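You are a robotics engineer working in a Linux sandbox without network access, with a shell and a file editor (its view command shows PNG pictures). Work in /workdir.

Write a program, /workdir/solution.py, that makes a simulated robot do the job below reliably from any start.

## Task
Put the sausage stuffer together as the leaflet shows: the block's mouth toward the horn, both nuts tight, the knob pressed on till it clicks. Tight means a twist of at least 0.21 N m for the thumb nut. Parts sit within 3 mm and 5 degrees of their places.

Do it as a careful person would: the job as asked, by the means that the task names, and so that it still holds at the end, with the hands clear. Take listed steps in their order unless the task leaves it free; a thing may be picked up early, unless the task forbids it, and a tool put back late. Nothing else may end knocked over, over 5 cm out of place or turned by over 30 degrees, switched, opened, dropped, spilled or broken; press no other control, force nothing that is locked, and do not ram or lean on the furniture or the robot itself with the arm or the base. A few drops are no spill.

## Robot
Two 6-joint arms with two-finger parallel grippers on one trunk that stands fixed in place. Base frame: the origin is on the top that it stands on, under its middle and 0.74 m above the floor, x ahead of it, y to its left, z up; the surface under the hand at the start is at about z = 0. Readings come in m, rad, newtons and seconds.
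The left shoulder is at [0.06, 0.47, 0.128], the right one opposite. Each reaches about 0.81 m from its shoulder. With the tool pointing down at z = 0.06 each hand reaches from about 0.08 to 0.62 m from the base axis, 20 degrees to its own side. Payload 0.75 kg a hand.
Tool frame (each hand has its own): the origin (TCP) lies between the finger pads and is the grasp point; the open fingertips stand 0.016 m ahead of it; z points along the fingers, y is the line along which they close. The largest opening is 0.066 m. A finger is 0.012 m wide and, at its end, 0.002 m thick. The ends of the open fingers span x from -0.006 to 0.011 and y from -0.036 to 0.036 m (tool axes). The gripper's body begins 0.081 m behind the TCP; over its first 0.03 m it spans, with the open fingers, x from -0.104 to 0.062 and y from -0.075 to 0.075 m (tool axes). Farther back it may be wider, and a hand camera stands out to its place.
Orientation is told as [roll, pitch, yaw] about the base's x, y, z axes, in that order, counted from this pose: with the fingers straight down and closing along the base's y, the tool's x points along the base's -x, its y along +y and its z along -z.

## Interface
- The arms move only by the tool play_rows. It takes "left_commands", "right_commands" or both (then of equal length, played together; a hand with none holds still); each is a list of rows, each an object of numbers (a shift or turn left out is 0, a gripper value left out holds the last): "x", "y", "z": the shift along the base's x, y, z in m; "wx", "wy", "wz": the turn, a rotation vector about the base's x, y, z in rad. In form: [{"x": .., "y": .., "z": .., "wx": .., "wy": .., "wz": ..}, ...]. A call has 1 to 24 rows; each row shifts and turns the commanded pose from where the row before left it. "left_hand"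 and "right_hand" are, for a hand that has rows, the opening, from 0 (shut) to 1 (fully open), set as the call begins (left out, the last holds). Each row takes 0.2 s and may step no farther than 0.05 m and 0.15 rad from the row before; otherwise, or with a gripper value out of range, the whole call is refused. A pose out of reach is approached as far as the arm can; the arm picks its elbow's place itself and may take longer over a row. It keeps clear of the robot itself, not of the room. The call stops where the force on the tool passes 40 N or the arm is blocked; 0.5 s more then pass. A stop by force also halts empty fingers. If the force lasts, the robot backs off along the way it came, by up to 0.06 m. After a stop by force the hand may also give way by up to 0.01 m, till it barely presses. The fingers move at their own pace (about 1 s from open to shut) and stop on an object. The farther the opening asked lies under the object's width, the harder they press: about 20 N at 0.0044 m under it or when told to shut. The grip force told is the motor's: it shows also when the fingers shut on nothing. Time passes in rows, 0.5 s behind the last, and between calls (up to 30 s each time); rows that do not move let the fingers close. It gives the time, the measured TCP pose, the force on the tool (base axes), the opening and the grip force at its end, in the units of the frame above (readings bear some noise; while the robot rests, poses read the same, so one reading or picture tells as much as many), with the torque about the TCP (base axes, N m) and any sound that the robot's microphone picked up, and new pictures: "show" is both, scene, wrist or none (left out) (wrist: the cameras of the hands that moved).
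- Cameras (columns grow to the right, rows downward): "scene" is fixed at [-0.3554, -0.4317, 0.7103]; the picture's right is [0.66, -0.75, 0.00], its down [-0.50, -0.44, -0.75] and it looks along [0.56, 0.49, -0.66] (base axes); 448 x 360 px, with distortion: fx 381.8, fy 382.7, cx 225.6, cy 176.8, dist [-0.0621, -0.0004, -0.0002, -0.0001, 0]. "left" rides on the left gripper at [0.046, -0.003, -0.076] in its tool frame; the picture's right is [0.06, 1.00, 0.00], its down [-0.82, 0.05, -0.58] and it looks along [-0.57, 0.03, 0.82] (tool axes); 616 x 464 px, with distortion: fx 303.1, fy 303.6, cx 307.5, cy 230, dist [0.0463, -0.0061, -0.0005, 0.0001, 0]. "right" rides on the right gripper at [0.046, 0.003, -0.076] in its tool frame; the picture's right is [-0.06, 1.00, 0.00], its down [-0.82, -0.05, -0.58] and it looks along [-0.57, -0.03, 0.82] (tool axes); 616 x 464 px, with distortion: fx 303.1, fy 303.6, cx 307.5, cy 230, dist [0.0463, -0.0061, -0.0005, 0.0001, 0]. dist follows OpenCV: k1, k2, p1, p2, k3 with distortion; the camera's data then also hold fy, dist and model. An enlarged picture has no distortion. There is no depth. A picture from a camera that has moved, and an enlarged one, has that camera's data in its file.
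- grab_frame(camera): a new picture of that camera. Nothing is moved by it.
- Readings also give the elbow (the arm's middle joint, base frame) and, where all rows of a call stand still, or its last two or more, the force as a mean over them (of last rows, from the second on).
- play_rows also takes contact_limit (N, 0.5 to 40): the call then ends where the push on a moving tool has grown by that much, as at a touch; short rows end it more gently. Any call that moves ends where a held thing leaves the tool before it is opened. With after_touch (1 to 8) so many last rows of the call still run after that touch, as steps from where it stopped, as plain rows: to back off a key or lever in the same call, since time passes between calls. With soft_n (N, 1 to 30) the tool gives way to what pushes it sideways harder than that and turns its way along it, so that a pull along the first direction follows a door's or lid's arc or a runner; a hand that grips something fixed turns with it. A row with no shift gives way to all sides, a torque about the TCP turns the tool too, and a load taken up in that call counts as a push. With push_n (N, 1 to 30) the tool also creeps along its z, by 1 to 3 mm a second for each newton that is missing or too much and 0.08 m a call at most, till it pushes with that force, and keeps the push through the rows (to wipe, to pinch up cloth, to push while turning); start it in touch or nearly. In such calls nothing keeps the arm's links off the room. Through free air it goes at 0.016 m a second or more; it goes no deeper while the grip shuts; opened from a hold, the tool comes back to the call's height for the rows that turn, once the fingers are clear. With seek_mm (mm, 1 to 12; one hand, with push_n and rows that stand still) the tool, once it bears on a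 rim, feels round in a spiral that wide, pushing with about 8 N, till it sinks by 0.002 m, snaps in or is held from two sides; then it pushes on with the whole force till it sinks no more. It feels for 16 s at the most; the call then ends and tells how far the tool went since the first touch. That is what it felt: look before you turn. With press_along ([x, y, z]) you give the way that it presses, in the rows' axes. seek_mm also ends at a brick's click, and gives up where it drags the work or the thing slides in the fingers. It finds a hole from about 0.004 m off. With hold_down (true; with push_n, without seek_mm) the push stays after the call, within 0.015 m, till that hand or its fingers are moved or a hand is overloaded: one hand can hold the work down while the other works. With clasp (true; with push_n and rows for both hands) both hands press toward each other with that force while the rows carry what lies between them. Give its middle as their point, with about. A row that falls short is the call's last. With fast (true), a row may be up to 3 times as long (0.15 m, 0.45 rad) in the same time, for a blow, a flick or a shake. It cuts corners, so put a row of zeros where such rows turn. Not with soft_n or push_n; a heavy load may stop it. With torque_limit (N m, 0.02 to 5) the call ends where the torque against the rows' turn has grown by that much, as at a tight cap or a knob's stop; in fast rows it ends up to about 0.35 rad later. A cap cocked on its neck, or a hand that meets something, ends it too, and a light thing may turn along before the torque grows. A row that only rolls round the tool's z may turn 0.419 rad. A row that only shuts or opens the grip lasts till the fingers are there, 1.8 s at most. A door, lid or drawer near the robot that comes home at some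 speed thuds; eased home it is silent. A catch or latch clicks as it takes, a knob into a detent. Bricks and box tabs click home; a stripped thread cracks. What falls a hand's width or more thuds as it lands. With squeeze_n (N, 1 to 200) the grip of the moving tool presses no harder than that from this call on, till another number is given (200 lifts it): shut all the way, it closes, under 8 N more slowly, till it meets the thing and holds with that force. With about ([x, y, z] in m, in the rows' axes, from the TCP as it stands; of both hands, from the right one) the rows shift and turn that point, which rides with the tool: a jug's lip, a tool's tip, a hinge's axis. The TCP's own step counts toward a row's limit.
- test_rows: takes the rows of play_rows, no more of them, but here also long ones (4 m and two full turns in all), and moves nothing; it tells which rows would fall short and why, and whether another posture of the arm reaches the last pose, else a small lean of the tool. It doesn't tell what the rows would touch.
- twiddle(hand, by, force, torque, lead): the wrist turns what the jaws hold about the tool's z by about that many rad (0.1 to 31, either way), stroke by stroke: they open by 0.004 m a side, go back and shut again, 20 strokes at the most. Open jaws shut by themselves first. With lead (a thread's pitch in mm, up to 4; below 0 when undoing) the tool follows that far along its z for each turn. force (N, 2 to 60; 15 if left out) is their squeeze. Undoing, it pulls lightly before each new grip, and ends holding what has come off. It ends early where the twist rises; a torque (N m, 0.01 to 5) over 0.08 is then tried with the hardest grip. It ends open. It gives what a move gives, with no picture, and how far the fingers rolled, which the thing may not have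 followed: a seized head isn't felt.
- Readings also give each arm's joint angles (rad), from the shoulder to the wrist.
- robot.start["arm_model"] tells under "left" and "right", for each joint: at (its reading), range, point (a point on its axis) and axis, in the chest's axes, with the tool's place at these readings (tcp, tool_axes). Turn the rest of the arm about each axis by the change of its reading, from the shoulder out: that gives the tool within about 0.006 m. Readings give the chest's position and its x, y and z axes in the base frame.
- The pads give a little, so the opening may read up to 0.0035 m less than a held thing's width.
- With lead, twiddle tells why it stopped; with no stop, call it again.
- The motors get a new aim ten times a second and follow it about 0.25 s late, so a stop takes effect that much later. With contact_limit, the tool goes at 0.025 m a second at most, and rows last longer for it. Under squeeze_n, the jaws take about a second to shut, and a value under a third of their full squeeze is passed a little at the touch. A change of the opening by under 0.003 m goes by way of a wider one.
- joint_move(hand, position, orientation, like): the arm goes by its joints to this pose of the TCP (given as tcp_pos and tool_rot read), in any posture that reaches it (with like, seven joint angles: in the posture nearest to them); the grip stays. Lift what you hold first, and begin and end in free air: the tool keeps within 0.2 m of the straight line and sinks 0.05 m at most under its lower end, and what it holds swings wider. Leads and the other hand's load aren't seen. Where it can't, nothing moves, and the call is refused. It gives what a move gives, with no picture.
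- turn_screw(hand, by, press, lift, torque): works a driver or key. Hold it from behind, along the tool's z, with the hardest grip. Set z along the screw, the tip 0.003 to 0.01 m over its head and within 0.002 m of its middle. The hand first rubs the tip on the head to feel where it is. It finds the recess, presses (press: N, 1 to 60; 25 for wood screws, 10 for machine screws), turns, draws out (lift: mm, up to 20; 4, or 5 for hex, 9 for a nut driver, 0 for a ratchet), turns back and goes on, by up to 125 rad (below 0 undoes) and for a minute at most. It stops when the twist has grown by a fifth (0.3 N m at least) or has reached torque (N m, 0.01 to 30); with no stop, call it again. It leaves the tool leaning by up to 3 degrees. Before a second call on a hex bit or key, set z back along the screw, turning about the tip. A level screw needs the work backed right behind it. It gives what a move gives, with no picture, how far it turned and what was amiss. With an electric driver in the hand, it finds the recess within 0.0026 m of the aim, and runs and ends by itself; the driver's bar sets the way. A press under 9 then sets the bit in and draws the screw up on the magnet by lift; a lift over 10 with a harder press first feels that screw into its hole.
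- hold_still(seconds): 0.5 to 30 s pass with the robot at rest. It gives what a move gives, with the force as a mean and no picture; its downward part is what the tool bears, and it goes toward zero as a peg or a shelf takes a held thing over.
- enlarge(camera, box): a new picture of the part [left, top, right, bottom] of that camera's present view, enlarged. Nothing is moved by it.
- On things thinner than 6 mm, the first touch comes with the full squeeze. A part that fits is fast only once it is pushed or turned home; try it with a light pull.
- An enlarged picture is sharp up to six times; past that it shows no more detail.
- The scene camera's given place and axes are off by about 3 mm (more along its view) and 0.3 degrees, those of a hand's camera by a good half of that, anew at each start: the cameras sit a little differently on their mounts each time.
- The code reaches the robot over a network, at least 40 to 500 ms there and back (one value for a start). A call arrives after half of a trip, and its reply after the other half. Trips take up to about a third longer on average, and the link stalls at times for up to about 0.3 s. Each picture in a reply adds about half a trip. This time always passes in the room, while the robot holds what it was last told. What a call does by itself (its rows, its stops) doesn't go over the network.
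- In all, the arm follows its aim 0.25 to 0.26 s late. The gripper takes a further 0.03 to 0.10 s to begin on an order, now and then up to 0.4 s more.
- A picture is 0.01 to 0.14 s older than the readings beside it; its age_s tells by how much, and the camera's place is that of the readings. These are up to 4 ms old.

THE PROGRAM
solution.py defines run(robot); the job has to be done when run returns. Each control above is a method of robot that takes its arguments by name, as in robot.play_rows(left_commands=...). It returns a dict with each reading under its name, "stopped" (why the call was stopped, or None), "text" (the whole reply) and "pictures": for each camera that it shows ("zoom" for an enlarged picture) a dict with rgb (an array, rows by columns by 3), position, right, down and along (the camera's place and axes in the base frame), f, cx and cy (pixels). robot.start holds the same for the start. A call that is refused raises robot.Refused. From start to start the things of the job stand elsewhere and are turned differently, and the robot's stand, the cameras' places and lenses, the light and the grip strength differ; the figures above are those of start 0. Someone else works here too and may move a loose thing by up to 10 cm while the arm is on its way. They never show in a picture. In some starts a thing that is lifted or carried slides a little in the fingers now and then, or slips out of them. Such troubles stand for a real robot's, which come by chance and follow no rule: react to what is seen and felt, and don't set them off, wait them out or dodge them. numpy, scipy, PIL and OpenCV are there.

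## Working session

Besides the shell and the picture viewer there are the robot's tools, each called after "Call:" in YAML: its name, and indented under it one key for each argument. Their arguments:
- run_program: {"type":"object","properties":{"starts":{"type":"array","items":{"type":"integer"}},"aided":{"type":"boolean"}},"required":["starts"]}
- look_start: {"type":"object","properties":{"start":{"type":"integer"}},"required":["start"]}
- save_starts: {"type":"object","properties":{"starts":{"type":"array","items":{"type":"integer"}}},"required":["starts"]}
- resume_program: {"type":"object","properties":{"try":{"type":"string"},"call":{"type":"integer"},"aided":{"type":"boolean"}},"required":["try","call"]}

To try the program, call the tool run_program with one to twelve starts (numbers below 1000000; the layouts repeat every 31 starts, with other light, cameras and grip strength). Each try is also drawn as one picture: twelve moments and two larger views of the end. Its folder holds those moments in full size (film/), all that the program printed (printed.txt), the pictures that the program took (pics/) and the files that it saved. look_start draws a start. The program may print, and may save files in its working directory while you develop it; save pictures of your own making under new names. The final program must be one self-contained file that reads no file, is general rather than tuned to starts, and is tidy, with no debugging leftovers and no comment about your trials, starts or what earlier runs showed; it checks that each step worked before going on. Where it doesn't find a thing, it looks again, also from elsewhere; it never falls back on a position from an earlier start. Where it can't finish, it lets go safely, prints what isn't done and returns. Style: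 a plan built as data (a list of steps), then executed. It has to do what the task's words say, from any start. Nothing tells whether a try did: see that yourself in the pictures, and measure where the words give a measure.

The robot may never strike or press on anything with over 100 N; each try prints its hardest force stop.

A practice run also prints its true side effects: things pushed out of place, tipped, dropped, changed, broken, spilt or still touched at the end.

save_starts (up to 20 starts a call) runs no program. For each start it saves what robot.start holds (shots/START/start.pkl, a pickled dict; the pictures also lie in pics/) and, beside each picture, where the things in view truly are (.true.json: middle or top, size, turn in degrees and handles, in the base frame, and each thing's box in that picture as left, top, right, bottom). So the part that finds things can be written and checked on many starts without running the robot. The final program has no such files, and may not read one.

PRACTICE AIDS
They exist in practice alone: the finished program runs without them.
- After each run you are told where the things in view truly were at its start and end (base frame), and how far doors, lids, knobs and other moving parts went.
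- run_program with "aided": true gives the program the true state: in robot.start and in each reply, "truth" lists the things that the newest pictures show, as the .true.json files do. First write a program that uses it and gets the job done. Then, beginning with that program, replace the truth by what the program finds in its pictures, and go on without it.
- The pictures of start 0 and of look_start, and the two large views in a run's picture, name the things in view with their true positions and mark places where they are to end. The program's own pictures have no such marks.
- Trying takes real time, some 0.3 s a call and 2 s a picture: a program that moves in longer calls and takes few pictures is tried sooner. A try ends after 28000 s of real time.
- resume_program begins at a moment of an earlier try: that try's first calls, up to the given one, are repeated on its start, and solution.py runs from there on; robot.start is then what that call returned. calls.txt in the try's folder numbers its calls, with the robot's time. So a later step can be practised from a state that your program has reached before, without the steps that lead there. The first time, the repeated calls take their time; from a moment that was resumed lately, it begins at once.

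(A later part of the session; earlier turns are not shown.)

```bash
cd /workdir; cat src/h_room.py
```

```text
from g_search import *
# ---------------------------------------------------------------------------------------------
# Free space: clearance, routes, grasps and viewpoints
# ---------------------------------------------------------------------------------------------


class Trouble(Exception):
    """Something did not go as it should."""


class NoRoom(Trouble):
    """A move could not be planned, and nothing has moved."""


class Room:
    """The free space of one hand with a given opening and with whatever it holds."""

    def __init__(self, world, hand, opening=None, ignore=()):
        self.world, self.hand, self.chain = world, hand, world.chains[hand]
        held, other = world.held(hand), OTHER[hand]
        opening = world.width[hand] if opening is None else opening
        points = [PALM.skin] + [FINGERS[side].skin + side * opening / 2 * Y for side in (-1, 1)]
        if held:
            points.append(apply(inverse(world.pose(hand)) @ world.pose(held), world.things[held].shape.skin))
        points = np.vstack(points)
        cell = np.unique(points // 30, axis=0, return_inverse=True)[1].ravel()
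        sizes = np.bincount(cell)
        self.clusters = np.array([np.resize(points[cell == i], (sizes.max(), 3)) for i in range(len(sizes))])
        self.centres = self.clusters.mean(1)
        self.radii = norm(self.clusters - self.centres[:, None]).max(1)
        bodies = [body for body in world.bodies() if body[0] != held and body[0] not in ignore]
        bodies += [(None, TRUNK, np.eye(4)), (None, TABLE, pose(world.floor * Z))]
        bodies += [] if other in ignore else world.limbs(other) + world.fingers(other)
        self.obstacles = [(shape, inverse(T)) for _, shape, T in bodies]

    def gaps(self, poses, limit):
        """For each tool pose (rows) the gap to each obstacle, up to a limit."""
        _, joints, _ = self.chain.links(self.chain.solve(poses))
        along = np.linspace(0, 1, 10)[:, None]
        forearm = joints[:, [2]] * (1 - along) + joints[:, [4]] * along
        centres = np.hstack([apply(poses, self.centres), forearm])
        gaps = np.full((len(poses), len(self.obstacles)), float(limit))
        for column, (shape, to_own) in zip(gaps.T, self.obstacles):
            rough = shape.distance(apply(to_own, centres.reshape(-1, 3))).reshape(len(poses), -1)
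            np.minimum(column, rough[:, len(self.radii):].min(1) - LIMB_RADIUS, out=column)
            row, cluster = np.nonzero(rough[:, :len(self.radii)] - self.radii < limit)
            if len(row):
                points = apply(to_own @ poses[row], self.clusters[cluster])
                np.minimum.at(column, row, shape.distance(points.reshape(-1, 3)).reshape(len(row), -1).min(1))
        return gaps

    def cost(self, poses, wanted=12):
        """What speaks against each tool pose: narrow gaps, joints near their ends, a twisted wrist."""
        flat = poses.reshape(-1, 4, 4)
        q = self.world.angles_for(self.hand, flat)
        margin, cost = self.chain.margin(q), np.full(len(flat), np.inf)
        able = margin > .04
        if able.any():
            gaps = self.gaps(flat[able], wanted)
            cost[able] = (20 * (1 - gaps / wanted) ** 2 + 2.5 * np.maximum(6 - gaps, 0) ** 2).sum(1)
        cost += 100 * np.maximum(.25 - margin, 0) ** 2 + .1 * np.abs(q[:, [3, 5]]).sum(1)
        return cost.reshape(poses.shape[:-2])

    def path(self, start, end, vias=()):
        """Closely spaced tool poses by way of some points. The tool turns between the first and
        the last of these, keeping what it holds upright as far as the wrist can bend."""
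        corners = np.array([start[:3, 3], *vias, end[:3, 3]])
        first, last = self.chain.solve(start), self.chain.solve(end)
        legs = norm(np.diff(corners, axis=0)) + .01
        turning = np.r_[0, legs[1:-1], 0] if len(vias) else legs
        turning = turning / turning.sum()
        marks = np.r_[0, np.cumsum(np.hypot(legs, 130 * np.abs(last - first)[3:].max() * turning))]
        at = spaced(0, marks[-1], 9)
        share = np.interp(at, marks, np.r_[0, np.cumsum(turning)])[:, None]
        poses = self.chain.forward(first + share * (last - first))
        up = start[2, :3] + share * (end[2, :3] - start[2, :3])
        poses = pose(turn=swing(dot(poses[:, :3, :3], up[:, None]), Z)) @ poses
        poses[:, :3, 3] = np.transpose([np.interp(at, marks, column) for column in corners.T])
        for _ in range(4):
            q = self.chain.solve(poses)
            q[:, 4] -= .55 * np.maximum(q[:, 4] - max(self.chain.limits[4, 1] - .15, first[4], last[4]), 0)
            poses[:, :3, :3] = self.chain.forward(q)[:, :3, :3]
        return poses

    def route(self, end, wanted=22):
        """A short path with room to spare from where the tool is, and the least gap at each pose."""
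        start, rng = self.world.pose(self.hand), np.random.default_rng(0)
        a, b = start[:3, 3], end[:3, 3]
        options = [[]]
        for _ in range(400):
            top = max(a[2], b[2]) + 220 * rng.uniform() ** 2
            near, far = (p + (top - p[2]) * min(1, rng.uniform(0, 1.4)) * Z for p in (a, b))
            middle = near + rng.uniform(.2, .8) * (far - near) + 90 * rng.uniform() * rng.normal(size=3)
            options.append([near, np.r_[middle[:2], top], far])
        lengths = [norm(np.diff([a, *vias, b], axis=0)).sum() for vias in options]
        least = np.minimum(self.gaps(np.array([start, end]), 7).min(0) - 1.5, 5)
        best, found, patience = np.inf, None, np.inf
        for i in np.argsort(lengths):
            if lengths[i] > best - 60 or patience < 0:
                break
            poses = self.path(start, end, options[i])
            q = self.world.angles_for(self.hand, poses)
            margin = self.chain.margin(q)
            if margin.min() < min(.02, margin[0] - .01) or np.abs(np.diff(q, axis=0)).max() > 1:
                continue
            patience -= 1
            if (self.gaps(poses[::4], 5) < least).any():
                continue
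            gaps = self.gaps(poses, wanted)
            cost = lengths[i] + 100 * ((1 - gaps / wanted) ** 2).sum()
            if cost < best and (gaps >= least).all():
                best, found, patience = cost, (poses, gaps.min(1)), 40
        if found is None:
            raise NoRoom(f'the {self.hand} hand has no free way')
        return found

    def viewpoint(self, target, distance, azimuth, slope, roll):
        """A free tool pose whose camera sees the target from about the given place. The azimuth is
        that of the line of sight, the slope is counted from straight down."""
        changes = np.array(list(itertools.product((0, 1, 2, 3), (0, 1, -1, 2, -2), (0, 1, -1, 2, -2),
                                                  (0, 1, -1, 2, -2, 4, -4))))
        distances, azimuths, slopes, rolls = ([distance, azimuth, slope, roll] + changes * [25, .25, .15, .4]).T
        poses = (pose(target) @ turned(Z, azimuths) @ turned(Y, np.pi - slopes) @ turned(Z, rolls)
                 @ pose(np.outer(-distances, Z), SIGHT * Y) @ pose(-self.world.mounts[self.hand][:3, 3]))
        cost = 3 * self.cost(poses, 22) + dot(changes, changes)
        if cost.min() > 100:
            raise NoRoom(f'the {self.hand} hand has no place to look from')
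        return poses[cost.argmin()]


# The angle between the tool's axis and the line of sight that passes clear of the open fingers.
SIGHT = 18 * DEG
# The point of the tool that bears on a held thing.
PAD = np.array([3, 0, 10])


class Grip(NamedTuple):
    """How a kind of thing may be held: its width there, the opening before and after, points of
    the thing for the pads, the greatest tilt of the tool and its heading, both in degrees."""
    width: float
    opening: float
    points: list
    tilt: int = 45
    heading: int = 0


GRIPS = dict(block=Grip(46, 63, [(0, y, z) for z in (19, 25) for y in (0, -8, 8)], 50, 90),
             horn=Grip(17, 36, [(0, -33, -1)], 30, 90),
             barrel=Grip(3, 24, [(0, 36.6, 87)], 10),
             plunger=Grip(12, 38, [(0, 0, z) for z in (100, 120, 140)]),
             lid=Grip(31.2, 52, [(0, 0, 21)]),
             sleeve=Grip(17.7, 38, [(0, 0, 50)], 55),
             bar=Grip(33.6, 52, [(0, 0, 7)]),
             bush=Grip(29.8, 48, [(0, 0, 20)]),
             nut=Grip(31.4, 50, [(0, 0, 13)]),
             knob=Grip(43.7, 62, [(0, 0, 28)]))


class Grasp(NamedTuple):
    """The tool's pose on the thing, the thing's turn at its seat, and how far above the seat it is
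    let go to slide home."""
    tool: np.ndarray
    spin: float
    slide: float


def backed(T, distance):
    return T @ pose(-distance * Z)


def choose_grasp(world, hand, name, seat, height, slides=(0,)):
    """The grasp with most room both where the thing is and on the way down from height to its seat."""
    thing = world.things[name]
    grip = GRIPS[thing.kind]
    styles = list(itertools.product(grip.points, (0, 180), range(-grip.tilt, grip.tilt + 1, 5)))
    if thing.shape.period == 0 and not np.any(np.array(grip.points)[:, :2]):
        styles = [style for style in styles if style[1] == 0]
    tools = np.array([pose(point, (grip.heading + flip) * DEG * Z) @ DOWN @ turned(Y, tilt * DEG) @ pose(-PAD)
                      for point, flip, tilt in styles])
    spins = np.arange(0, 359 * DEG, thing.shape.period or 15 * DEG)
    tools = turned(Z, spins) @ tools[:, None]
    room = Room(world, hand, grip.opening, ignore=[OTHER[hand]])
    taken = world.pose(name) @ tools
    taking = room.cost(taken) + room.cost(backed(taken, 40)) + 8 * (1 + taken[..., 2, 2])
    room = Room(world, hand, grip.width + 10, ignore=[name, OTHER[hand]])
    put = seat @ tools
    putting = np.array([room.cost(lifted(put, slide)) + .3 * slide for slide in slides])
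    putting += room.cost(lifted(put, height)) + room.cost(lifted(put, .6 * height)) + 8 * (1 + put[..., 2, 2])
    total = taking.min(1) + putting.min((0, 2))
    style = total.argmin()
    if total[style] > 150:
        raise NoRoom(f'there is no room to handle the {name}')
    slide, spin = np.unravel_index(putting[:, style].argmin(), (len(slides), len(spins)))
    best = taking[style].argmin()
    return Grasp(tools[style, best], spins[spin] - spins[best], slides[slide])
```

```bash
cd /workdir; cat src/j_cell.py; cat dev/harness.py
```

```text
from i_arm import *
# ---------------------------------------------------------------------------------------------
# Looking about
# ---------------------------------------------------------------------------------------------

# Azimuth, slope and roll of a hand's camera, in degrees.
TOP_VIEWS = ((170, 25, -100), (90, 5, -130), (0, 20, -100), (-90, 30, 0), (90, 30, 0), (0, 20, 100))
SIDE_VIEWS = ((0, 40, 0), (110, 35, -60), (-110, 35, 60), (180, 30, -100), (55, 40, 0), (-55, 40, 0))


class Cell:
    """The robot, its arms and cameras, and what it knows of the table."""

    def __init__(self, robot):
        self.robot, self.world = robot, World(robot.start)
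        self.arms = {hand: Arm(robot, self.world, hand) for hand in HANDS}
        self.lenses = {camera: Picture(camera, data) for camera, data in robot.start['pictures'].items()}
        self.watching = None

    def shoot(self, camera, point=None, half=65):
        """A new picture; with a point, enlarged to show about half mm above and below it."""
        if point is None:
            data = self.robot.grab_frame(camera=camera)['pictures'][camera]
        else:
            lens, local = self.lenses[camera], apply(inverse(self.world.camera(camera)), point)
            size = lens.size * np.clip(2 * half * lens.focal[1] / max(local[2], 1) / lens.size[1], 1 / 6, .9)
            corner = np.clip(lens.project(local) - size / 2, 0, lens.size - size)
            box = np.r_[corner, corner + size].astype(int).tolist()
            data = self.robot.enlarge(camera=camera, box=box)['pictures']['zoom']
        picture = Picture(camera, data)
        self.world.admit(picture)
        return picture

    def outward(self, hand, point):
        return bearing(point - self.world.chains[hand].shoulder)

    def view(self, hand, target, distance, azimuth, slope, roll):
        """Aim a hand's camera; the angles are in degrees, with azimuth 0 away from its shoulder."""
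        side = self.world.chains[hand].side
        T = Room(self.world, hand, FULLY_OPEN).viewpoint(
            target, distance, self.outward(hand, target) + side * azimuth * DEG, slope * DEG, side * roll * DEG)
        self.watching = None
        self.arms[hand].travel(T, FULLY_OPEN)
        if not self.arms[hand].aim_known:
            self.arms[hand].reset_aim()

    def try_view(self, *view):
        try:
            self.view(*view)
        except NoRoom:
            return False
        return True

    def locate_base(self):
        """Find the base, and the leaflet as an obstacle, with the scene camera."""
        world = self.world
        for attempt in range(3):
            picture = self.shoot('scene')
            found = {kind: candidates(world, picture, kind, np.eye(4), 260 * X, 260)
                     for kind in ('base', 'leaflet')}
            if all(poses and poses[0][0] > .53 for poses in found.values()):
                for kind, poses in found.items():
                    world.put(kind, poses[0][1], spread(4, .3, .1, 2), camera='scene')
                return
            for arm in self.arms.values():
                arm.travel(pose(arm.chain.shoulder * [1, .8, 0] + (300 - 100 * attempt, 0, 300)) @ DOWN)
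        raise Trouble('the base is not to be seen')

    def check_base(self):
        """Make sure of where the base stands, as it may have been pushed."""
        world = self.world
        for doubt in (0, 4, 2):
            picture = self.shoot('scene', apply(world.pose('base'), 90 * Z), 140)
            before = world.x.copy(), world.P.copy()
            if doubt:
                world.seek([picture], 'base', spread(doubt, .1, .05, doubt / 2), world.pose('base')[:3, 3])
            world.observe([picture])
            fit = picture.fits.get('base', Fit())
            if fit.share > .6 or fit.size < 40:
                return
            world.x, world.P = before
            if doubt == 4:
                self.locate_base()
        raise Trouble('the base is not where it was')

    def calibrate(self, hand):
        """Learn an arm's errors by looking at the base with the wrist turned in several ways."""
        world, good = self.world, 0
        for azimuth, slope, roll in ((0, 25, -100), (0, 20, 0), (0, 25, 100), (30, 35, 50), (-30, 35, -50)):
            self.view(hand, apply(world.pose('base'), 40 * Z), 320, azimuth, slope, roll)
            picture = self.shoot(hand)
            before = world.x.copy(), world.P.copy()
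            world.orient(picture, 'base')
            world.observe([picture])
            if picture.fits.get('base', Fit()).share > .55:
                good += 1
            else:
                world.x, world.P = before
            if good == 3:
                return
        raise Trouble(f'the {hand} hand does not see the base')

    def weigh(self, picture, name, T, sigma):
        """How well a thing near the pose T fits a picture, and its best pose. Nothing is learnt."""
        world = self.world
        world.put(name, T, np.zeros(6), camera=picture.camera)
        before = world.x.copy(), world.P.copy()
        world.seek([picture], name, sigma, self.world.middle(name))
        world.align([picture], [[name]])
        result = picture.fits.pop(name, Fit()), world.pose(name)
        world.x, world.P = before
        del world.things[name]
        return result

    def identify(self, hand, name, T, fallen):
        """Check a guess in close pictures, from as many sides as it takes to tell which way round
        the thing lies."""
        world, kind = self.world, name.split()[0]
        shape, sigma = SHAPES[kind], spread(3, 4, 5, 5) if fallen else spread(2, .5, .4, 3)
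        middle, half = apply(T, shape.middle), norm(shape.skin - shape.middle).max() + 15
        guesses = lookalikes(kind, T, fallen)
        evidence = np.zeros(len(guesses))
        for view in (None, *SIDE_VIEWS):
            if view and not self.try_view(hand, middle, 280, *view):
                continue
            picture = self.shoot(hand, middle, half)
            fits, guesses = map(np.array, zip(*(self.weigh(picture, name, guess, sigma) for guess in guesses)))
            evidence += (2 * fits[:, 0] - 1) * fits[:, 1]
            share, size = fits[evidence.argmax()]
            shown, rivals = share > .55 and size > 30, evidence > evidence.max() - max(8, .06 * size)
            if not shown and not view:
                return False
            guesses, evidence = guesses[rivals], evidence[rivals]
            if shown and len(guesses) == 1:
                world.put(name, guesses[0], sigma, camera=hand)
                world.observe([picture])
                return True
        return False

    def guesses(self, picture, name, centre, fallen):
        """Where a thing may be in a picture, away from the known things, the likeliest first."""
        def free(T):
            return all(np.mean(shape.distance(apply(inverse(U) @ T, SHAPES[kind].skin)) < -3 - 7 * fallen) < .03
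                       and shape.distance(apply(inverse(U) @ T, SHAPES[kind].middle[None]))[0] > 2
                       for _, shape, U in self.world.bodies() + [(None, TRUNK, np.eye(4))])

        kind = name.split()[0]
        found = sum((candidates(self.world, picture, kind, rest, centre, 220) for rest in rests(kind, fallen)), [])
        return [T for score, T in sorted(found, key=lambda item: -item[0]) if score > .45 and free(T)][:3]

    def scan(self, hand, centre, view, names, fallen):
        """Look down on a part of the table for some missing things."""
        picture = None
        for name in names:
            if picture is None or norm(self.arms[hand].pose[:3, 3] - place) > 5:
                if not self.try_view(hand, np.r_[centre[:2], 30], 300, *view):
                    return
                picture = self.shoot(hand)
                self.world.observe([picture])
                place = self.arms[hand].pose[:3, 3]
            if any(self.identify(hand, name, T, fallen) for T in self.guesses(picture, name, centre, fallen)):
                del self.world.missing[name]

    def nearest(self, point):
        return min(HANDS, key=lambda hand: norm(point - self.world.chains[hand].shoulder))

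    def side(self, hand):
        """The middle of the table between the base and an arm."""
        return (self.world.pose('base')[:3, 3] + self.world.chains[hand].shoulder) / 2

    def find(self):
        """Look for the missing things, first where they were last, from ever more sides, and
        also elsewhere. The hands keep high until all are found."""
        self.world.floor = POST_TOP + 10
        for attempt, view in enumerate(2 * TOP_VIEWS):
            for hand in HANDS:
                names = [name for name, place in self.world.missing.items()
                         if self.nearest(place) == hand or attempt >= len(TOP_VIEWS)]
                if names:
                    centre = np.mean([self.world.missing[name] for name in names], axis=0)
                    centre = centre if attempt < len(TOP_VIEWS) else self.side(hand)
                    self.scan(hand, centre, view, names, attempt >= 2 or bool(self.world.fallen & set(names)))
        if self.world.missing:
            raise Trouble('not to be seen: ' + ', '.join(self.world.missing))
        self.world.floor = BOARD

    def survey(self, steps):
        self.locate_base()
        for hand in HANDS:
            self.calibrate(hand)
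            self.try_view(hand, self.side(hand) * [1, 1, 0], 330, *TOP_VIEWS[0])
        self.world.missing = {step.name: self.side(step.hand) for step in steps if step.gates}
        self.find()
import pickle, base64, zlib, time, traceback, copy
np.set_printoptions(linewidth=200, suppress=True, formatter={'float': lambda v: '%.1f' % v})
D6 = np.array([1, 1, 1, 1 / DEG, 1 / DEG, 1 / DEG])
LOG = []; QUIET = [False, 0]
class Spy:
    def __init__(s, robot): s.r, s.start, s.Refused, s.n, s.t, s.truth = robot, robot.start, robot.Refused, 0, 0, None
    def __getattr__(s, name):
        def f(**k):
            s.n += 1; r = getattr(s.r, name)(**k); LOG.append((s.n, name, k, {a: b for a, b in r.items() if a not in ('pictures', 'truth')})); s.t = r.get('time', s.t); s.truth = r.get('truth') or s.truth
            if 'time' in r:
                odd = [l for l in r['text'].split('\n') if not l.startswith(('time', 'left_', 'right_', 'chest', 'stops so', 'left joints allow', 'right joints allow'))]
                if odd or r['stopped']: print('      !', s.n, name, odd, r['stopped'] if str(r['stopped']) not in str(odd) else '')
            return r
        return f
def overlay(w, pic, gamma=.75):
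    im = (255 * (pic.rgb[:, :, ::-1] / 255) ** gamma).astype(np.uint8).copy(); h = pic.camera
    seen = w.outline(pic, w.bodies() + w.fingers('left') + w.fingers('right'), w.screens(h) + w.bodies())
    for u in seen.pixel: cv2.circle(im, tuple(np.round(u * 16).astype(int)), 12, (0, 255, 0), -1, cv2.LINE_AA, 4)
    return im
def wrap_method(cls, name, after=None, before=None):
    if not hasattr(cls, name): return
    old = getattr(cls, name)
    def new(self, *a, **k):
        m = before(self, *a, **k) if before else None
        r = old(self, *a, **k)
        if after: after(self, r, m, *a, **k)
        return r
    setattr(cls, name, new)
def pack(p):
    d = {k: v for k, v in vars(p).items() if k not in ('rgb', 'fields', 'slope', 'fits')}; d['png'] = cv2.imencode('.png', p.rgb.astype(np.uint8))[1]; return d
def instrument(spy):
    def pre(w, pics, *a, **k):
        if not QUIET[0]: pickle.dump((w, [pack(p) for p in pics], a, k, spy.truth), open('look%04d%s.pkl' % (spy.n, 's' if a else ''), 'wb'))
        return {n: w.pose(n) for n in list(w.things) + list(HANDS)}
    def post(w, r, m, pics, *a, **k):
        names = [n for n in w.things if any(n in p.fits for p in pics)]
        main = [n for n in names if w.things[n].parent or n == 'base' or any(p.fits.get(n, Fit(1)).share < .5 and p.fits[n].size > 15 for p in pics) or norm(difference(w.pose(n), m[n])[:3]) > .6]
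        print('    look', spy.n, ''.join(p.camera[0] for p in pics), ' '.join('%s %s%s' % (n, ','.join('%d/%d' % (100 * p.fits[n].share, p.fits[n].size) if n in p.fits else '-' for p in pics), difference(w.pose(n), m[n]) * D6 if norm(difference(w.pose(n), m[n]) * D6) > .7 else '') for n in main))
        for p in pics: cv2.imwrite('ov%04d%s.jpg' % (spy.n, p.camera[0]), overlay(w, p))
    wrap_method(World, 'observe', post, pre)
    wrap_method(World, 'seek', lambda w, r, m, pics, name, *a: QUIET[0] or print('    seek', name, round(r, 2), difference(w.pose(name), m[name]) * D6), pre)
    wrap_method(Cell, 'identify', lambda c, r, m, h, name, T, fallen: (r and not fallen) or print('    identify', r, name, (c.world.pose(name) if r else T)[:3, 2:].T.ravel()))
    def weigh_pre(c, p, name, T, sigma):
        if QUIET[1] != spy.n: pre(c.world, [p], name, T, sigma, 'weigh')
        QUIET[:] = True, spy.n
    wrap_method(Cell, 'weigh', lambda *a: QUIET.__setitem__(0, False), weigh_pre)
    wrap_method(Room, 'route', lambda s, r, m, *a: print('    route', s.hand, len(r[0]), 'gap', r[1].min().round(1), 'to', r[0][-1][:3, 3], 'cpu %.1f' % (time.process_time() - m)), lambda *a: time.process_time())
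    wrap_method(Arm, 'nudge', lambda s, r, m, T, rows=1, free=True: print('      nudge' if free else '      push ', spy.n, 'z %.1f' % s.pose[2, 3], 'err', difference(s.pose, T)[:3], 'F', np.array(s.reply[s.hand + '_contact_force']), 'w %.1f' % s.width))
    wrap_method(Arm, 'follow', lambda s, r, m, P, *a: print('      follow', spy.n, 'err', difference(s.pose, P[-1]) * D6, 'w %.1f' % s.width))
    wrap_method(Arm, 'grip', lambda s, r, m, o, **k: print('      grip', spy.n, o, s.width, s.reply[s.hand + '_grip_force']))
    wrap_method(Arm, 'twist', lambda s, r, m, *a: print('    twist', round(r, 2), 'q6 %.2f' % s.q[5], 'w', s.width))
    wrap_method(Job, 'nut_gap', lambda s, r, m, step: print('      gap %.1f' % r, 'in tool', (inverse(s.world.pose(step.hand)) @ s.world.pose(step.name))[:3, 3]))
    wrap_method(Job, 'lower', lambda s, r, m, *a, **k: print('    lowered, left %.1f' % r))
    wrap_method(Job, 'take', lambda s, r, m, step, *a, **k: print('    grasp tilt %.0f' % (np.arcsin(s.grasp.tool[2, 0]) / DEG), s.grasp.tool[:3, 3], 'slide', s.grasp.slide))
def checkpoint(job, spy, i):
    state = {k: v for k, v in vars(job).items() if k not in ('robot', 'arms', 'lenses')}
    lenses = {c: {k: v for k, v in vars(p).items() if k not in ('rgb', 'fields', 'slope')} for c, p in job.lenses.items()}
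    world = dict(vars(state.pop('world')))
    world['things'] = {n: {k: v for k, v in vars(t).items() if k != 'shape'} for n, t in world['things'].items()}
    world['chains'] = {h: vars(c) for h, c in world['chains'].items()}
    state['grasp'] = state['grasp'] and tuple(state['grasp'])
    pickle.dump((i, spy.n, state, world, lenses, {h: {k: v for k, v in vars(a).items() if isinstance(v, (np.ndarray, float, int))} for h, a in job.arms.items()}), open('cp%02d.pkl' % i, 'wb'))
    print('CHECKPOINT', i, 'call', spy.n, 't', spy.t, 'cpu %.0f' % time.process_time())
def blank(cls, d):
    o = cls.__new__(cls); o.__dict__.update(d); return o
def thaw(world):
    w = blank(World, world); w.chains = {h: blank(Chain, c) for h, c in w.chains.items()}
    w.things = {n: blank(Thing, dict(t, shape=SHAPES[t['kind']])) for n, t in w.things.items()}; return w
def freeze(w):
    d = dict(vars(w)); d['things'] = {n: {k: v for k, v in vars(t).items() if k != 'shape'} for n, t in w.things.items()}
    d['chains'] = {h: vars(c) for h, c in w.chains.items()}; return d
World.__reduce__ = lambda w: (dict, (freeze(w),))
def restore(spy, blob):
    i, n, state, world, lenses, aims = pickle.loads(zlib.decompress(base64.b85decode(blob)))
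    job = blank(Job, state); job.robot = spy; job.world = thaw(world); spy.n = n
    job.grasp = job.grasp and Grasp(*job.grasp)
    job.lenses = {c: blank(Picture, d) for c, d in lenses.items()}
    job.arms = {h: Arm(spy, job.world, h) for h in HANDS}
    for h in HANDS: vars(job.arms[h]).update(dict(dict(aim_known=True), **aims[h]))
    return job, i
def run(robot):
    spy = Spy(robot); instrument(spy); job = None
    try:
        if RESUME: job, first = restore(spy, RESUME)
        else:
            job, first = Job(spy), 0; job.survey(PLAN)
        for i, step in list(enumerate(PLAN))[first:LAST]:
            checkpoint(job, spy, i); print('STEP', i, step.action, step.name)
            job.perform(step)
            p = job.shoot('scene'); job.world.observe([p]); print('    wide', ' '.join('%s %d/%d' % (n, 100 * f.share, f.size) for n, f in p.fits.items() if job.world.things[n].parent is None))
            print('  placed', step.name, (inverse(job.world.pose('base')) @ job.world.pose(step.name))[:3, 3])
        checkpoint(job, spy, min(LAST, len(PLAN)))
        if LAST > len(PLAN) and hasattr(job, 'finish'): job.finish()
        if 'extra' in globals(): extra(job)
    except Exception as e:
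        print('FAILED', spy.n, repr(e)); isinstance(e, Trouble) or print(traceback.format_exc()[-900:])
    pickle.dump(LOG, open('log.pkl', 'wb'))
    print('END t', spy.t, 'cpu %.0f' % time.process_time()); print(' ' * 2500)
```

```bash
cd /workdir; cat src/f_world.py
```

```text
from c_parts import *
from d_picture import *
from e_chain import *
# ---------------------------------------------------------------------------------------------
# What is known: one Kalman filter over the cameras, the arms' errors and the things' poses
# ---------------------------------------------------------------------------------------------

HANDS = ('left', 'right')
OTHER = dict(left='right', right='left')


def spread(flat, up, tilt, yaw):
    """Standard deviations of a pose, from mm and degrees."""
    return np.array([flat, flat, up, tilt * DEG, tilt * DEG, yaw * DEG])


def small_pose(values):
    return pose(values[..., :3], values[..., 3:])


def narrow(judge, count):
    """Random search, from coarse to fine, for six numbers of about unit size; gives their score too."""
    rng, best = np.random.default_rng(0), np.zeros((1, 6))
    for scale, share, keep in ((1, 1, 60), (.25, .5, 30), (.1, .3, 10), (.04, .15, 5), (.015, .1, 1)):
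        draws = best[rng.integers(len(best), size=int(share * count))]
        draws = draws + scale * rng.uniform(.3, 1.4, (len(draws), 1)) * rng.normal(size=draws.shape)
        draws[:len(best)], draws[-1] = best, 0
        score = judge(draws, scale) - .003 * dot(draws, draws)
        best = draws[np.argsort(-score)[:keep]]
    return best[0], float(score.max())


class Fit(NamedTuple):
    """The share of a thing's outline that lies on edges, and the number of samples along it."""
    share: float = 0.
    size: float = 0.


class Thing:
    def __init__(self, name):
        self.name, self.kind = name, name.split()[0]
        self.shape = SHAPES[self.kind]
        self.parent, self.anchor, self.least_width = None, np.eye(4), 0.


class Outline:
    """The visible edge samples of some bodies in one picture, as parallel arrays."""

    def __init__(self, **columns):
        self.__dict__ = columns

    def __getitem__(self, which):
        return Outline(**{key: column[which] for key, column in vars(self).items()})

    def __len__(self):
        return len(self.owner)

    def thinned(self, count):
        """At most count samples, evenly spread over the outline's length in the picture."""
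        marks = (np.arange(count) + .5) / count * self.weight.sum()
        return self[np.unique(np.searchsorted(np.cumsum(self.weight), marks))] if len(self) else self


class World:
    ARM_ERRORS = dict(offset=[.05, .03, .03, .07, .05, .06], gain=[.005] * 6,
                      sag=[0, .002, .004, .002, .004, 0], foot=spread(5, 4, .5, .5),
                      mount=spread(1.5, 1.8, .17, .17), play=[.0008, .0007, .0008, .0015, .0015, .002])

    def __init__(self, start):
        self.x, self.P, self.slots, self.things = np.zeros(0), np.zeros((0, 0)), {}, {}
        self.reset('scene', np.array([4, 4, 8, .006, .006, .006]))
        self.chains = {hand: Chain(start, hand) for hand in HANDS}
        self.scene = Picture('scene', start['pictures']['scene']).told
        self.mounts, self.q, self.width, self.seen_at = {}, {}, {}, {}
        for hand in HANDS:
            self.mounts[hand] = (inverse(read_pose(start, hand))
                                 @ Picture(hand, start['pictures'][hand]).told)
            for key, sigma in self.ARM_ERRORS.items():
                self.reset((hand, key), np.array(sigma))
        self.floor, self.missing, self.fallen = POST_TOP + 10, {}, set()
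        self.note(start)

    # The state

    def reset(self, key, sigma):
        if key not in self.slots:
            self.slots[key] = slice(len(self.x), len(self.x) + 6)
            self.x, self.P = np.pad(self.x, (0, 6)), np.pad(self.P, (0, 6))
        self.fade(key, 0, sigma)

    def fade(self, key, kept, sigma):
        slot = self.slots[key]
        self.x[slot] *= kept
        self.P[slot] *= kept
        self.P[:, slot] *= kept
        self.P[slot, slot] += np.diag(np.square(sigma))

    def value(self, *key):
        return self.x[self.slots[key if len(key) > 1 else key[0]]]

    def put(self, name, T, sigma, parent=None, camera=None):
        """Say where a thing is and what it moves with: a hand, a thing or nothing. It stays as
        doubtful as it was, or as the camera that newly saw it on the table, and by sigma more."""
        if name not in self.slots:
            self.reset(name, np.zeros(6))
        thing, slot = self.things.setdefault(name, Thing(name)), self.slots[name]
        here = inverse(twists(pose(T[:3, 3])))
        doubt = np.diag([1, 1, 0, 0, 0, 1]) @ here @ self.camera_sway(camera) if camera else here @ self.sway(name)
        thing.parent, thing.anchor, self.x[slot] = parent, inverse(self.pose(parent)) @ T, 0
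        A = self.freedom(name) @ (doubt - here @ self.sway(parent))
        self.P[slot] = A @ self.P
        self.P[:, slot] = self.P @ A.T
        self.loosen(name, sigma)

    def lose(self, name, fallen=False):
        self.missing[name] = self.middle(name)
        self.fallen |= {name} if fallen else set()
        del self.things[name]

    def freedom(self, name):
        """Takes a shift and a turn from base axes to a thing's own, less the turn that doesn't show."""
        own, spindle = np.kron(np.eye(2), self.pose(name)[:3, :3].T), self.things[name].shape.spindle
        return own if spindle is None else np.diag(np.r_[1, 1, 1, 1 - spindle]) @ own

    def loosen(self, name, sigma, pivot=None):
        """Allow that a thing has shifted, and turned about a pivot, by about sigma in base axes."""
        lever = np.zeros(3) if pivot is None else pivot - self.pose(name)[:3, 3]
        root = self.freedom(name) @ twists(pose(lever)) * sigma
        self.P[self.slots[name], self.slots[name]] += root @ root.T

    def note(self, reading):
        for hand in HANDS:
            self.q[hand] = self.chains[hand].solve(read_pose(reading, hand))
            self.width[hand] = 1000 * reading[hand + '_grip_width']

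    # True poses, and how they vary with the state

    def load(self, hand, q):
        """Rough torque of the arm's weight on each joint, in N m."""
        T, points, axes = self.chains[hand].links(q)
        shoulder, elbow, wrist = (points[..., [i], :] for i in (1, 2, 4))
        masses = ((1, .8, (shoulder + 2 * elbow) / 3), (2, .75, .4 * elbow + .6 * wrist),
                  (5, .8, apply(T, [(-10, 0, -105)])))
        return sum(.00981 * mass * (np.arange(6) <= link) * np.cross(at - points, axes)[..., 2]
                   for link, mass, at in masses)

    def true_angles(self, hand, q):
        return (q + self.value(hand, 'offset') + self.value(hand, 'play')
                + self.value(hand, 'gain') * q + self.value(hand, 'sag') * self.load(hand, q))

    def tool(self, hand, q):
        return (small_pose(self.value(hand, 'foot'))
                @ self.chains[hand].forward(self.true_angles(hand, q)))

    def angles_for(self, hand, T):
        """The readings of the joints that truly bring the tool to T."""
        true = self.chains[hand].solve(inverse(small_pose(self.value(hand, 'foot'))) @ T)
        q = true - self.value(hand, 'offset')
        for _ in range(2):
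            q = q + true - self.true_angles(hand, q)
        return q

    def pose(self, name):
        if name is None:
            return np.eye(4)
        if name in HANDS:
            return self.tool(name, self.q[name])
        thing = self.things[name]
        return self.pose(thing.parent) @ thing.anchor @ small_pose(self.value(name))

    def middle(self, name):
        return apply(self.pose(name), self.things[name].shape.middle)

    def sway(self, name):
        """The base-frame twist of a hand or thing for a change of each state."""
        J = np.zeros((6, len(self.x)))
        if name in HANDS:
            q = self.q[name]
            joints = self.chains[name].twists(self.true_angles(name, q))
            for key, factor in (('offset', 1), ('play', 1), ('gain', q), ('sag', self.load(name, q))):
                J[:, self.slots[name, key]] = joints * factor
            J[:, self.slots[name, 'foot']] = np.eye(6)
        elif name is not None:
            J = self.sway(self.things[name].parent)
            J[:, self.slots[name]] = twists(self.pose(name))
        return J

    def mount(self, hand):
        return self.mounts[hand] @ small_pose(self.value(hand, 'mount'))

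    def camera(self, camera):
        if camera in HANDS:
            return self.pose(camera) @ self.mount(camera)
        return self.scene @ small_pose(self.value('scene'))

    def camera_sway(self, camera):
        J = self.sway(camera if camera in HANDS else None)
        J[:, self.slots[(camera, 'mount') if camera in HANDS else 'scene']] = twists(self.camera(camera))
        return J

    # What a camera should see

    def fingers(self, hand):
        T = self.pose(hand)
        return [(hand, FINGERS[side], T @ pose(side * self.width[hand] / 2 * Y)) for side in (-1, 1)]

    def limbs(self, hand):
        _, points, _ = self.chains[hand].links(self.true_angles(hand, self.q[hand]))
        out = [(hand, PALM, self.pose(hand))]
        for start, end in ((points[1], points[2]), (points[2], points[4])):
            out.append((hand, LIMB, pose(start, swing(Z, end - start))))
        return out

    def bodies(self, names=None):
        return [(name, self.things[name].shape, self.pose(name))
                for name in (self.things if names is None else names)]

    def screens(self, camera):
        """The parts of the robot that may hide things from a camera."""
        out = [(None, TRUNK, np.eye(4))]
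        for hand in HANDS:
            out += self.fingers(hand) + (self.limbs(hand) if hand != camera else [])
        return out

    def outline(self, picture, bodies, screens, clip=True):
        C = self.camera(picture.camera)
        eye, pieces = C[:3, 3], []
        for name, shape, T in bodies:
            index, points, outward, tone = shape.outline(apply(inverse(T), eye))
            pieces.append((np.full(len(index), name, object), apply(T, points), outward @ T[:3, :3].T,
                           shape.samples[index, 3:6] @ T[:3, :3].T, shape.samples[index, 13], tone))
        owner, point, outward, tangent, length, tone = map(np.concatenate, zip(*pieces))
        local = apply(inverse(C), point)
        pixel = picture.project(local)
        along, out = (10 * (picture.project(local + .1 * way @ C[:3, :3]) - pixel)
                      for way in (tangent, outward))
        normal = unit(along[:, ::-1] * [1, -1])
        normal *= np.sign(dot(normal, out))[:, None]
        seen = Outline(owner=owner, point=point, local=local, pixel=pixel, normal=normal, tone=tone,
                       weight=np.minimum(1, np.linalg.norm(along, axis=1) * length / 4))
        if clip:
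            seen = seen[picture.inside(pixel, 5) & (local[:, 2] > 20)]
        for name, shape, T in screens:
            own = seen.owner == name
            slack = np.where(own, 4, -2) if name in (None, *HANDS) else np.where(own, .25, -.6)
            seen = seen[~shape.hides(apply(inverse(T), eye), apply(inverse(T), seen.point), slack)]
        return seen

    def slopes(self, picture, seen):
        """How far each sample moves along its normal in the picture for a change of each state."""
        pull = np.stack([100 * dot(picture.project(seen.local + .01 * axis) - seen.pixel, seen.normal)
                         for axis in np.eye(3)], axis=1) @ self.camera(picture.camera)[:3, :3].T
        lever = np.hstack([pull, np.cross(seen.point, pull)])
        H = -lever @ self.camera_sway(picture.camera)
        for name in set(seen.owner):
            H[seen.owner == name] += lever[seen.owner == name] @ self.sway(name)
        return H

    # Learning from a picture

    def admit(self, picture):
        """Take a hand's joint angles from its picture; its play renews as it travels."""
        hand = picture.camera
        if hand in HANDS:
            q = self.chains[hand].solve(picture.told @ inverse(self.mounts[hand]))
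            kept = .9 * np.exp(-np.linalg.norm(q - self.seen_at.get(hand, q)) / .5)
            self.fade((hand, 'play'), kept, np.sqrt(1 - kept ** 2) * np.array(self.ARM_ERRORS['play']))
            self.q[hand] = self.seen_at[hand] = q

    def correct(self, prior, H, residual, weight):
        """One Gauss-Newton step from the prior state; gives the covariance that goes with it."""
        information = H.T @ (H * weight[:, None])
        after = np.linalg.solve(np.eye(len(prior)) + self.P @ information, self.P)
        self.x = prior + after @ (H.T @ (weight * (residual + H @ (self.x - prior))))
        return (after + after.T) / 2

    def match(self, picture, names, shrink, reach):
        """Pair the outlines with the picture's edges. Gives slopes, offsets and weights for a fit."""
        hand = picture.camera
        empty = hand in HANDS and self.width[hand] > 25 and not self.held(hand)
        bodies = self.bodies(names) + (self.fingers(hand) if empty else [])
        seen = self.outline(picture, bodies, self.screens(hand) + self.bodies()) if bodies else []
        if len(seen) == 0:
            return np.zeros((0, len(self.x))), np.zeros(0), np.zeros(0)
        H = self.slopes(picture, seen)
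        noise = np.hypot(.6, .2 * picture.focal[0] / seen.local[:, 2])
        doubt = np.minimum(3 * np.sqrt(np.abs(dot(H @ self.P, H))), reach * noise)
        span = np.maximum(shrink * doubt, 3 * noise)
        offsets, strengths = picture.edges(seen.pixel, seen.normal, seen.tone, span)
        best = np.argmax(strengths * np.exp(-1.4 * (offsets / span[:, None]) ** 2), axis=1)
        offset, strength = (a[np.arange(len(best)), best] for a in (offsets, strengths))
        trust = seen.weight * strength / (1 + (offset / (.4 * span)) ** 2) ** 2
        hit = seen.weight * np.minimum(1, 2 * strength) * np.exp(-.5 * (offset / (1.3 * noise)) ** 4)
        for name in set(seen.owner):
            own = seen.owner == name
            size = seen.weight[own].sum()
            trust[own] /= 1 + trust[own].sum() / 40
            picture.fits[name] = Fit(hit[own].sum() / size, size)
        return H, offset, trust / (.6 * span) ** 2

    def align(self, pictures, names, reach=14):
        """Fit the state to the things named for each picture; gives the covariance after the fit."""
        prior = self.x.copy()
        for shrink in (1, .75, .5, .3, .15, 0):
            matches = [self.match(picture, some, shrink, reach) for picture, some in zip(pictures, names)]
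            after = self.correct(prior, *map(np.concatenate, zip(*matches)))
        return after

    def observe(self, pictures):
        """Learn from pictures, leaving out the things that they don't show where expected."""
        prior = self.x.copy()
        names = [name for name in self.things if name != 'leaflet']
        after = self.align(pictures, [names] * len(pictures))
        shown = [[name for name in names if name in picture.fits] for picture in pictures]
        good = [[name for name in some if picture.fits[name].share > .35]
                for picture, some in zip(pictures, shown)]
        if good != shown:
            self.x = prior
            after = self.align(pictures, good)
        self.P = after

    def held(self, hand):
        return next((name for name, thing in self.things.items() if thing.parent == hand), None)

    def relate(self, camera, name, T, sigma):
        """Take it as measured that a thing has the pose T in a camera's frame; gives the covariance."""
        prior = self.x.copy()
        for _ in range(4):
            own = self.pose(name)
            J = inverse(twists(pose(own[:3, 3]))) @ (self.sway(name) - self.camera_sway(camera))
            after = self.correct(prior, J, difference(self.camera(camera) @ T, own), sigma ** -2)
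        return after

    def orient(self, picture, name):
        """Find a hand camera's pose from a known thing when it may be many degrees off."""
        def judge(draws, scale):
            pixels = picture.project(apply(inverse(moved(C, draws @ root.T)), seen.point))
            return picture.agreement(pixels, seen.normal, seen.tone, round(12 * scale ** .55, 1)).mean(1)

        seen = self.outline(picture, self.bodies([name]), self.bodies([name])).thinned(160)
        if len(seen):
            C = self.camera(picture.camera)
            J = inverse(twists(pose(C[:3, 3]))) @ self.camera_sway(picture.camera)
            root = np.linalg.cholesky(J @ self.P @ J.T + np.diag(spread(3, 3, .1, .5) ** 2))
            found = moved(C, root @ narrow(judge, 12000)[0])
            self.relate(picture.camera, name, inverse(found) @ self.pose(name), spread(.1, .1, .02, .02))

    def seek(self, pictures, name, sigma, pivot):
        """Find a thing that may have shifted, and turned about a pivot, by some sigma; gives a score."""
        def shifted(draws):
            return moved(pose(pivot), draws * sigma) @ pose(-pivot)

        def judge(draws, scale):
            motion, scores = shifted(draws), []
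            for picture, seen in views:
                pixels = picture.project(apply(inverse(self.camera(picture.camera)) @ motion, seen.point))
                blur = .4 * sigma[:3].mean() * scale ** .55 * picture.focal[0] / seen.local[:, 2].mean()
                scores.append(picture.agreement(pixels, seen.normal, seen.tone, max(1, round(blur))))
            return np.hstack(scores).mean(1)

        views = [(picture, self.outline(picture, self.bodies([name]), self.screens(picture.camera) + self.bodies()))
                 for picture in pictures]
        views = [(picture, seen.thinned(90)) for picture, seen in views if seen.weight.sum() > 10]
        best, score = narrow(judge, 4000) if views else (None, 0.)
        if score > .3:
            T, spindle, camera = self.pose(name), self.things[name].shape.spindle, views[0][0].camera
            found = shifted(best) @ T
            if spindle is not None:
                found = moved(T, np.r_[found[:3, 3] - T[:3, 3], swing(T[:3, :3] @ spindle, found[:3, :3] @ spindle)])
            self.loosen(name, 1.5 * sigma, pivot)
            self.P = self.relate(camera, name, inverse(self.camera(camera)) @ found, spread(.5, .7, .7, .7))
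            self.loosen(name, np.minimum(sigma, spread(.6, .8, 1, 1)), pivot)
        return score
```

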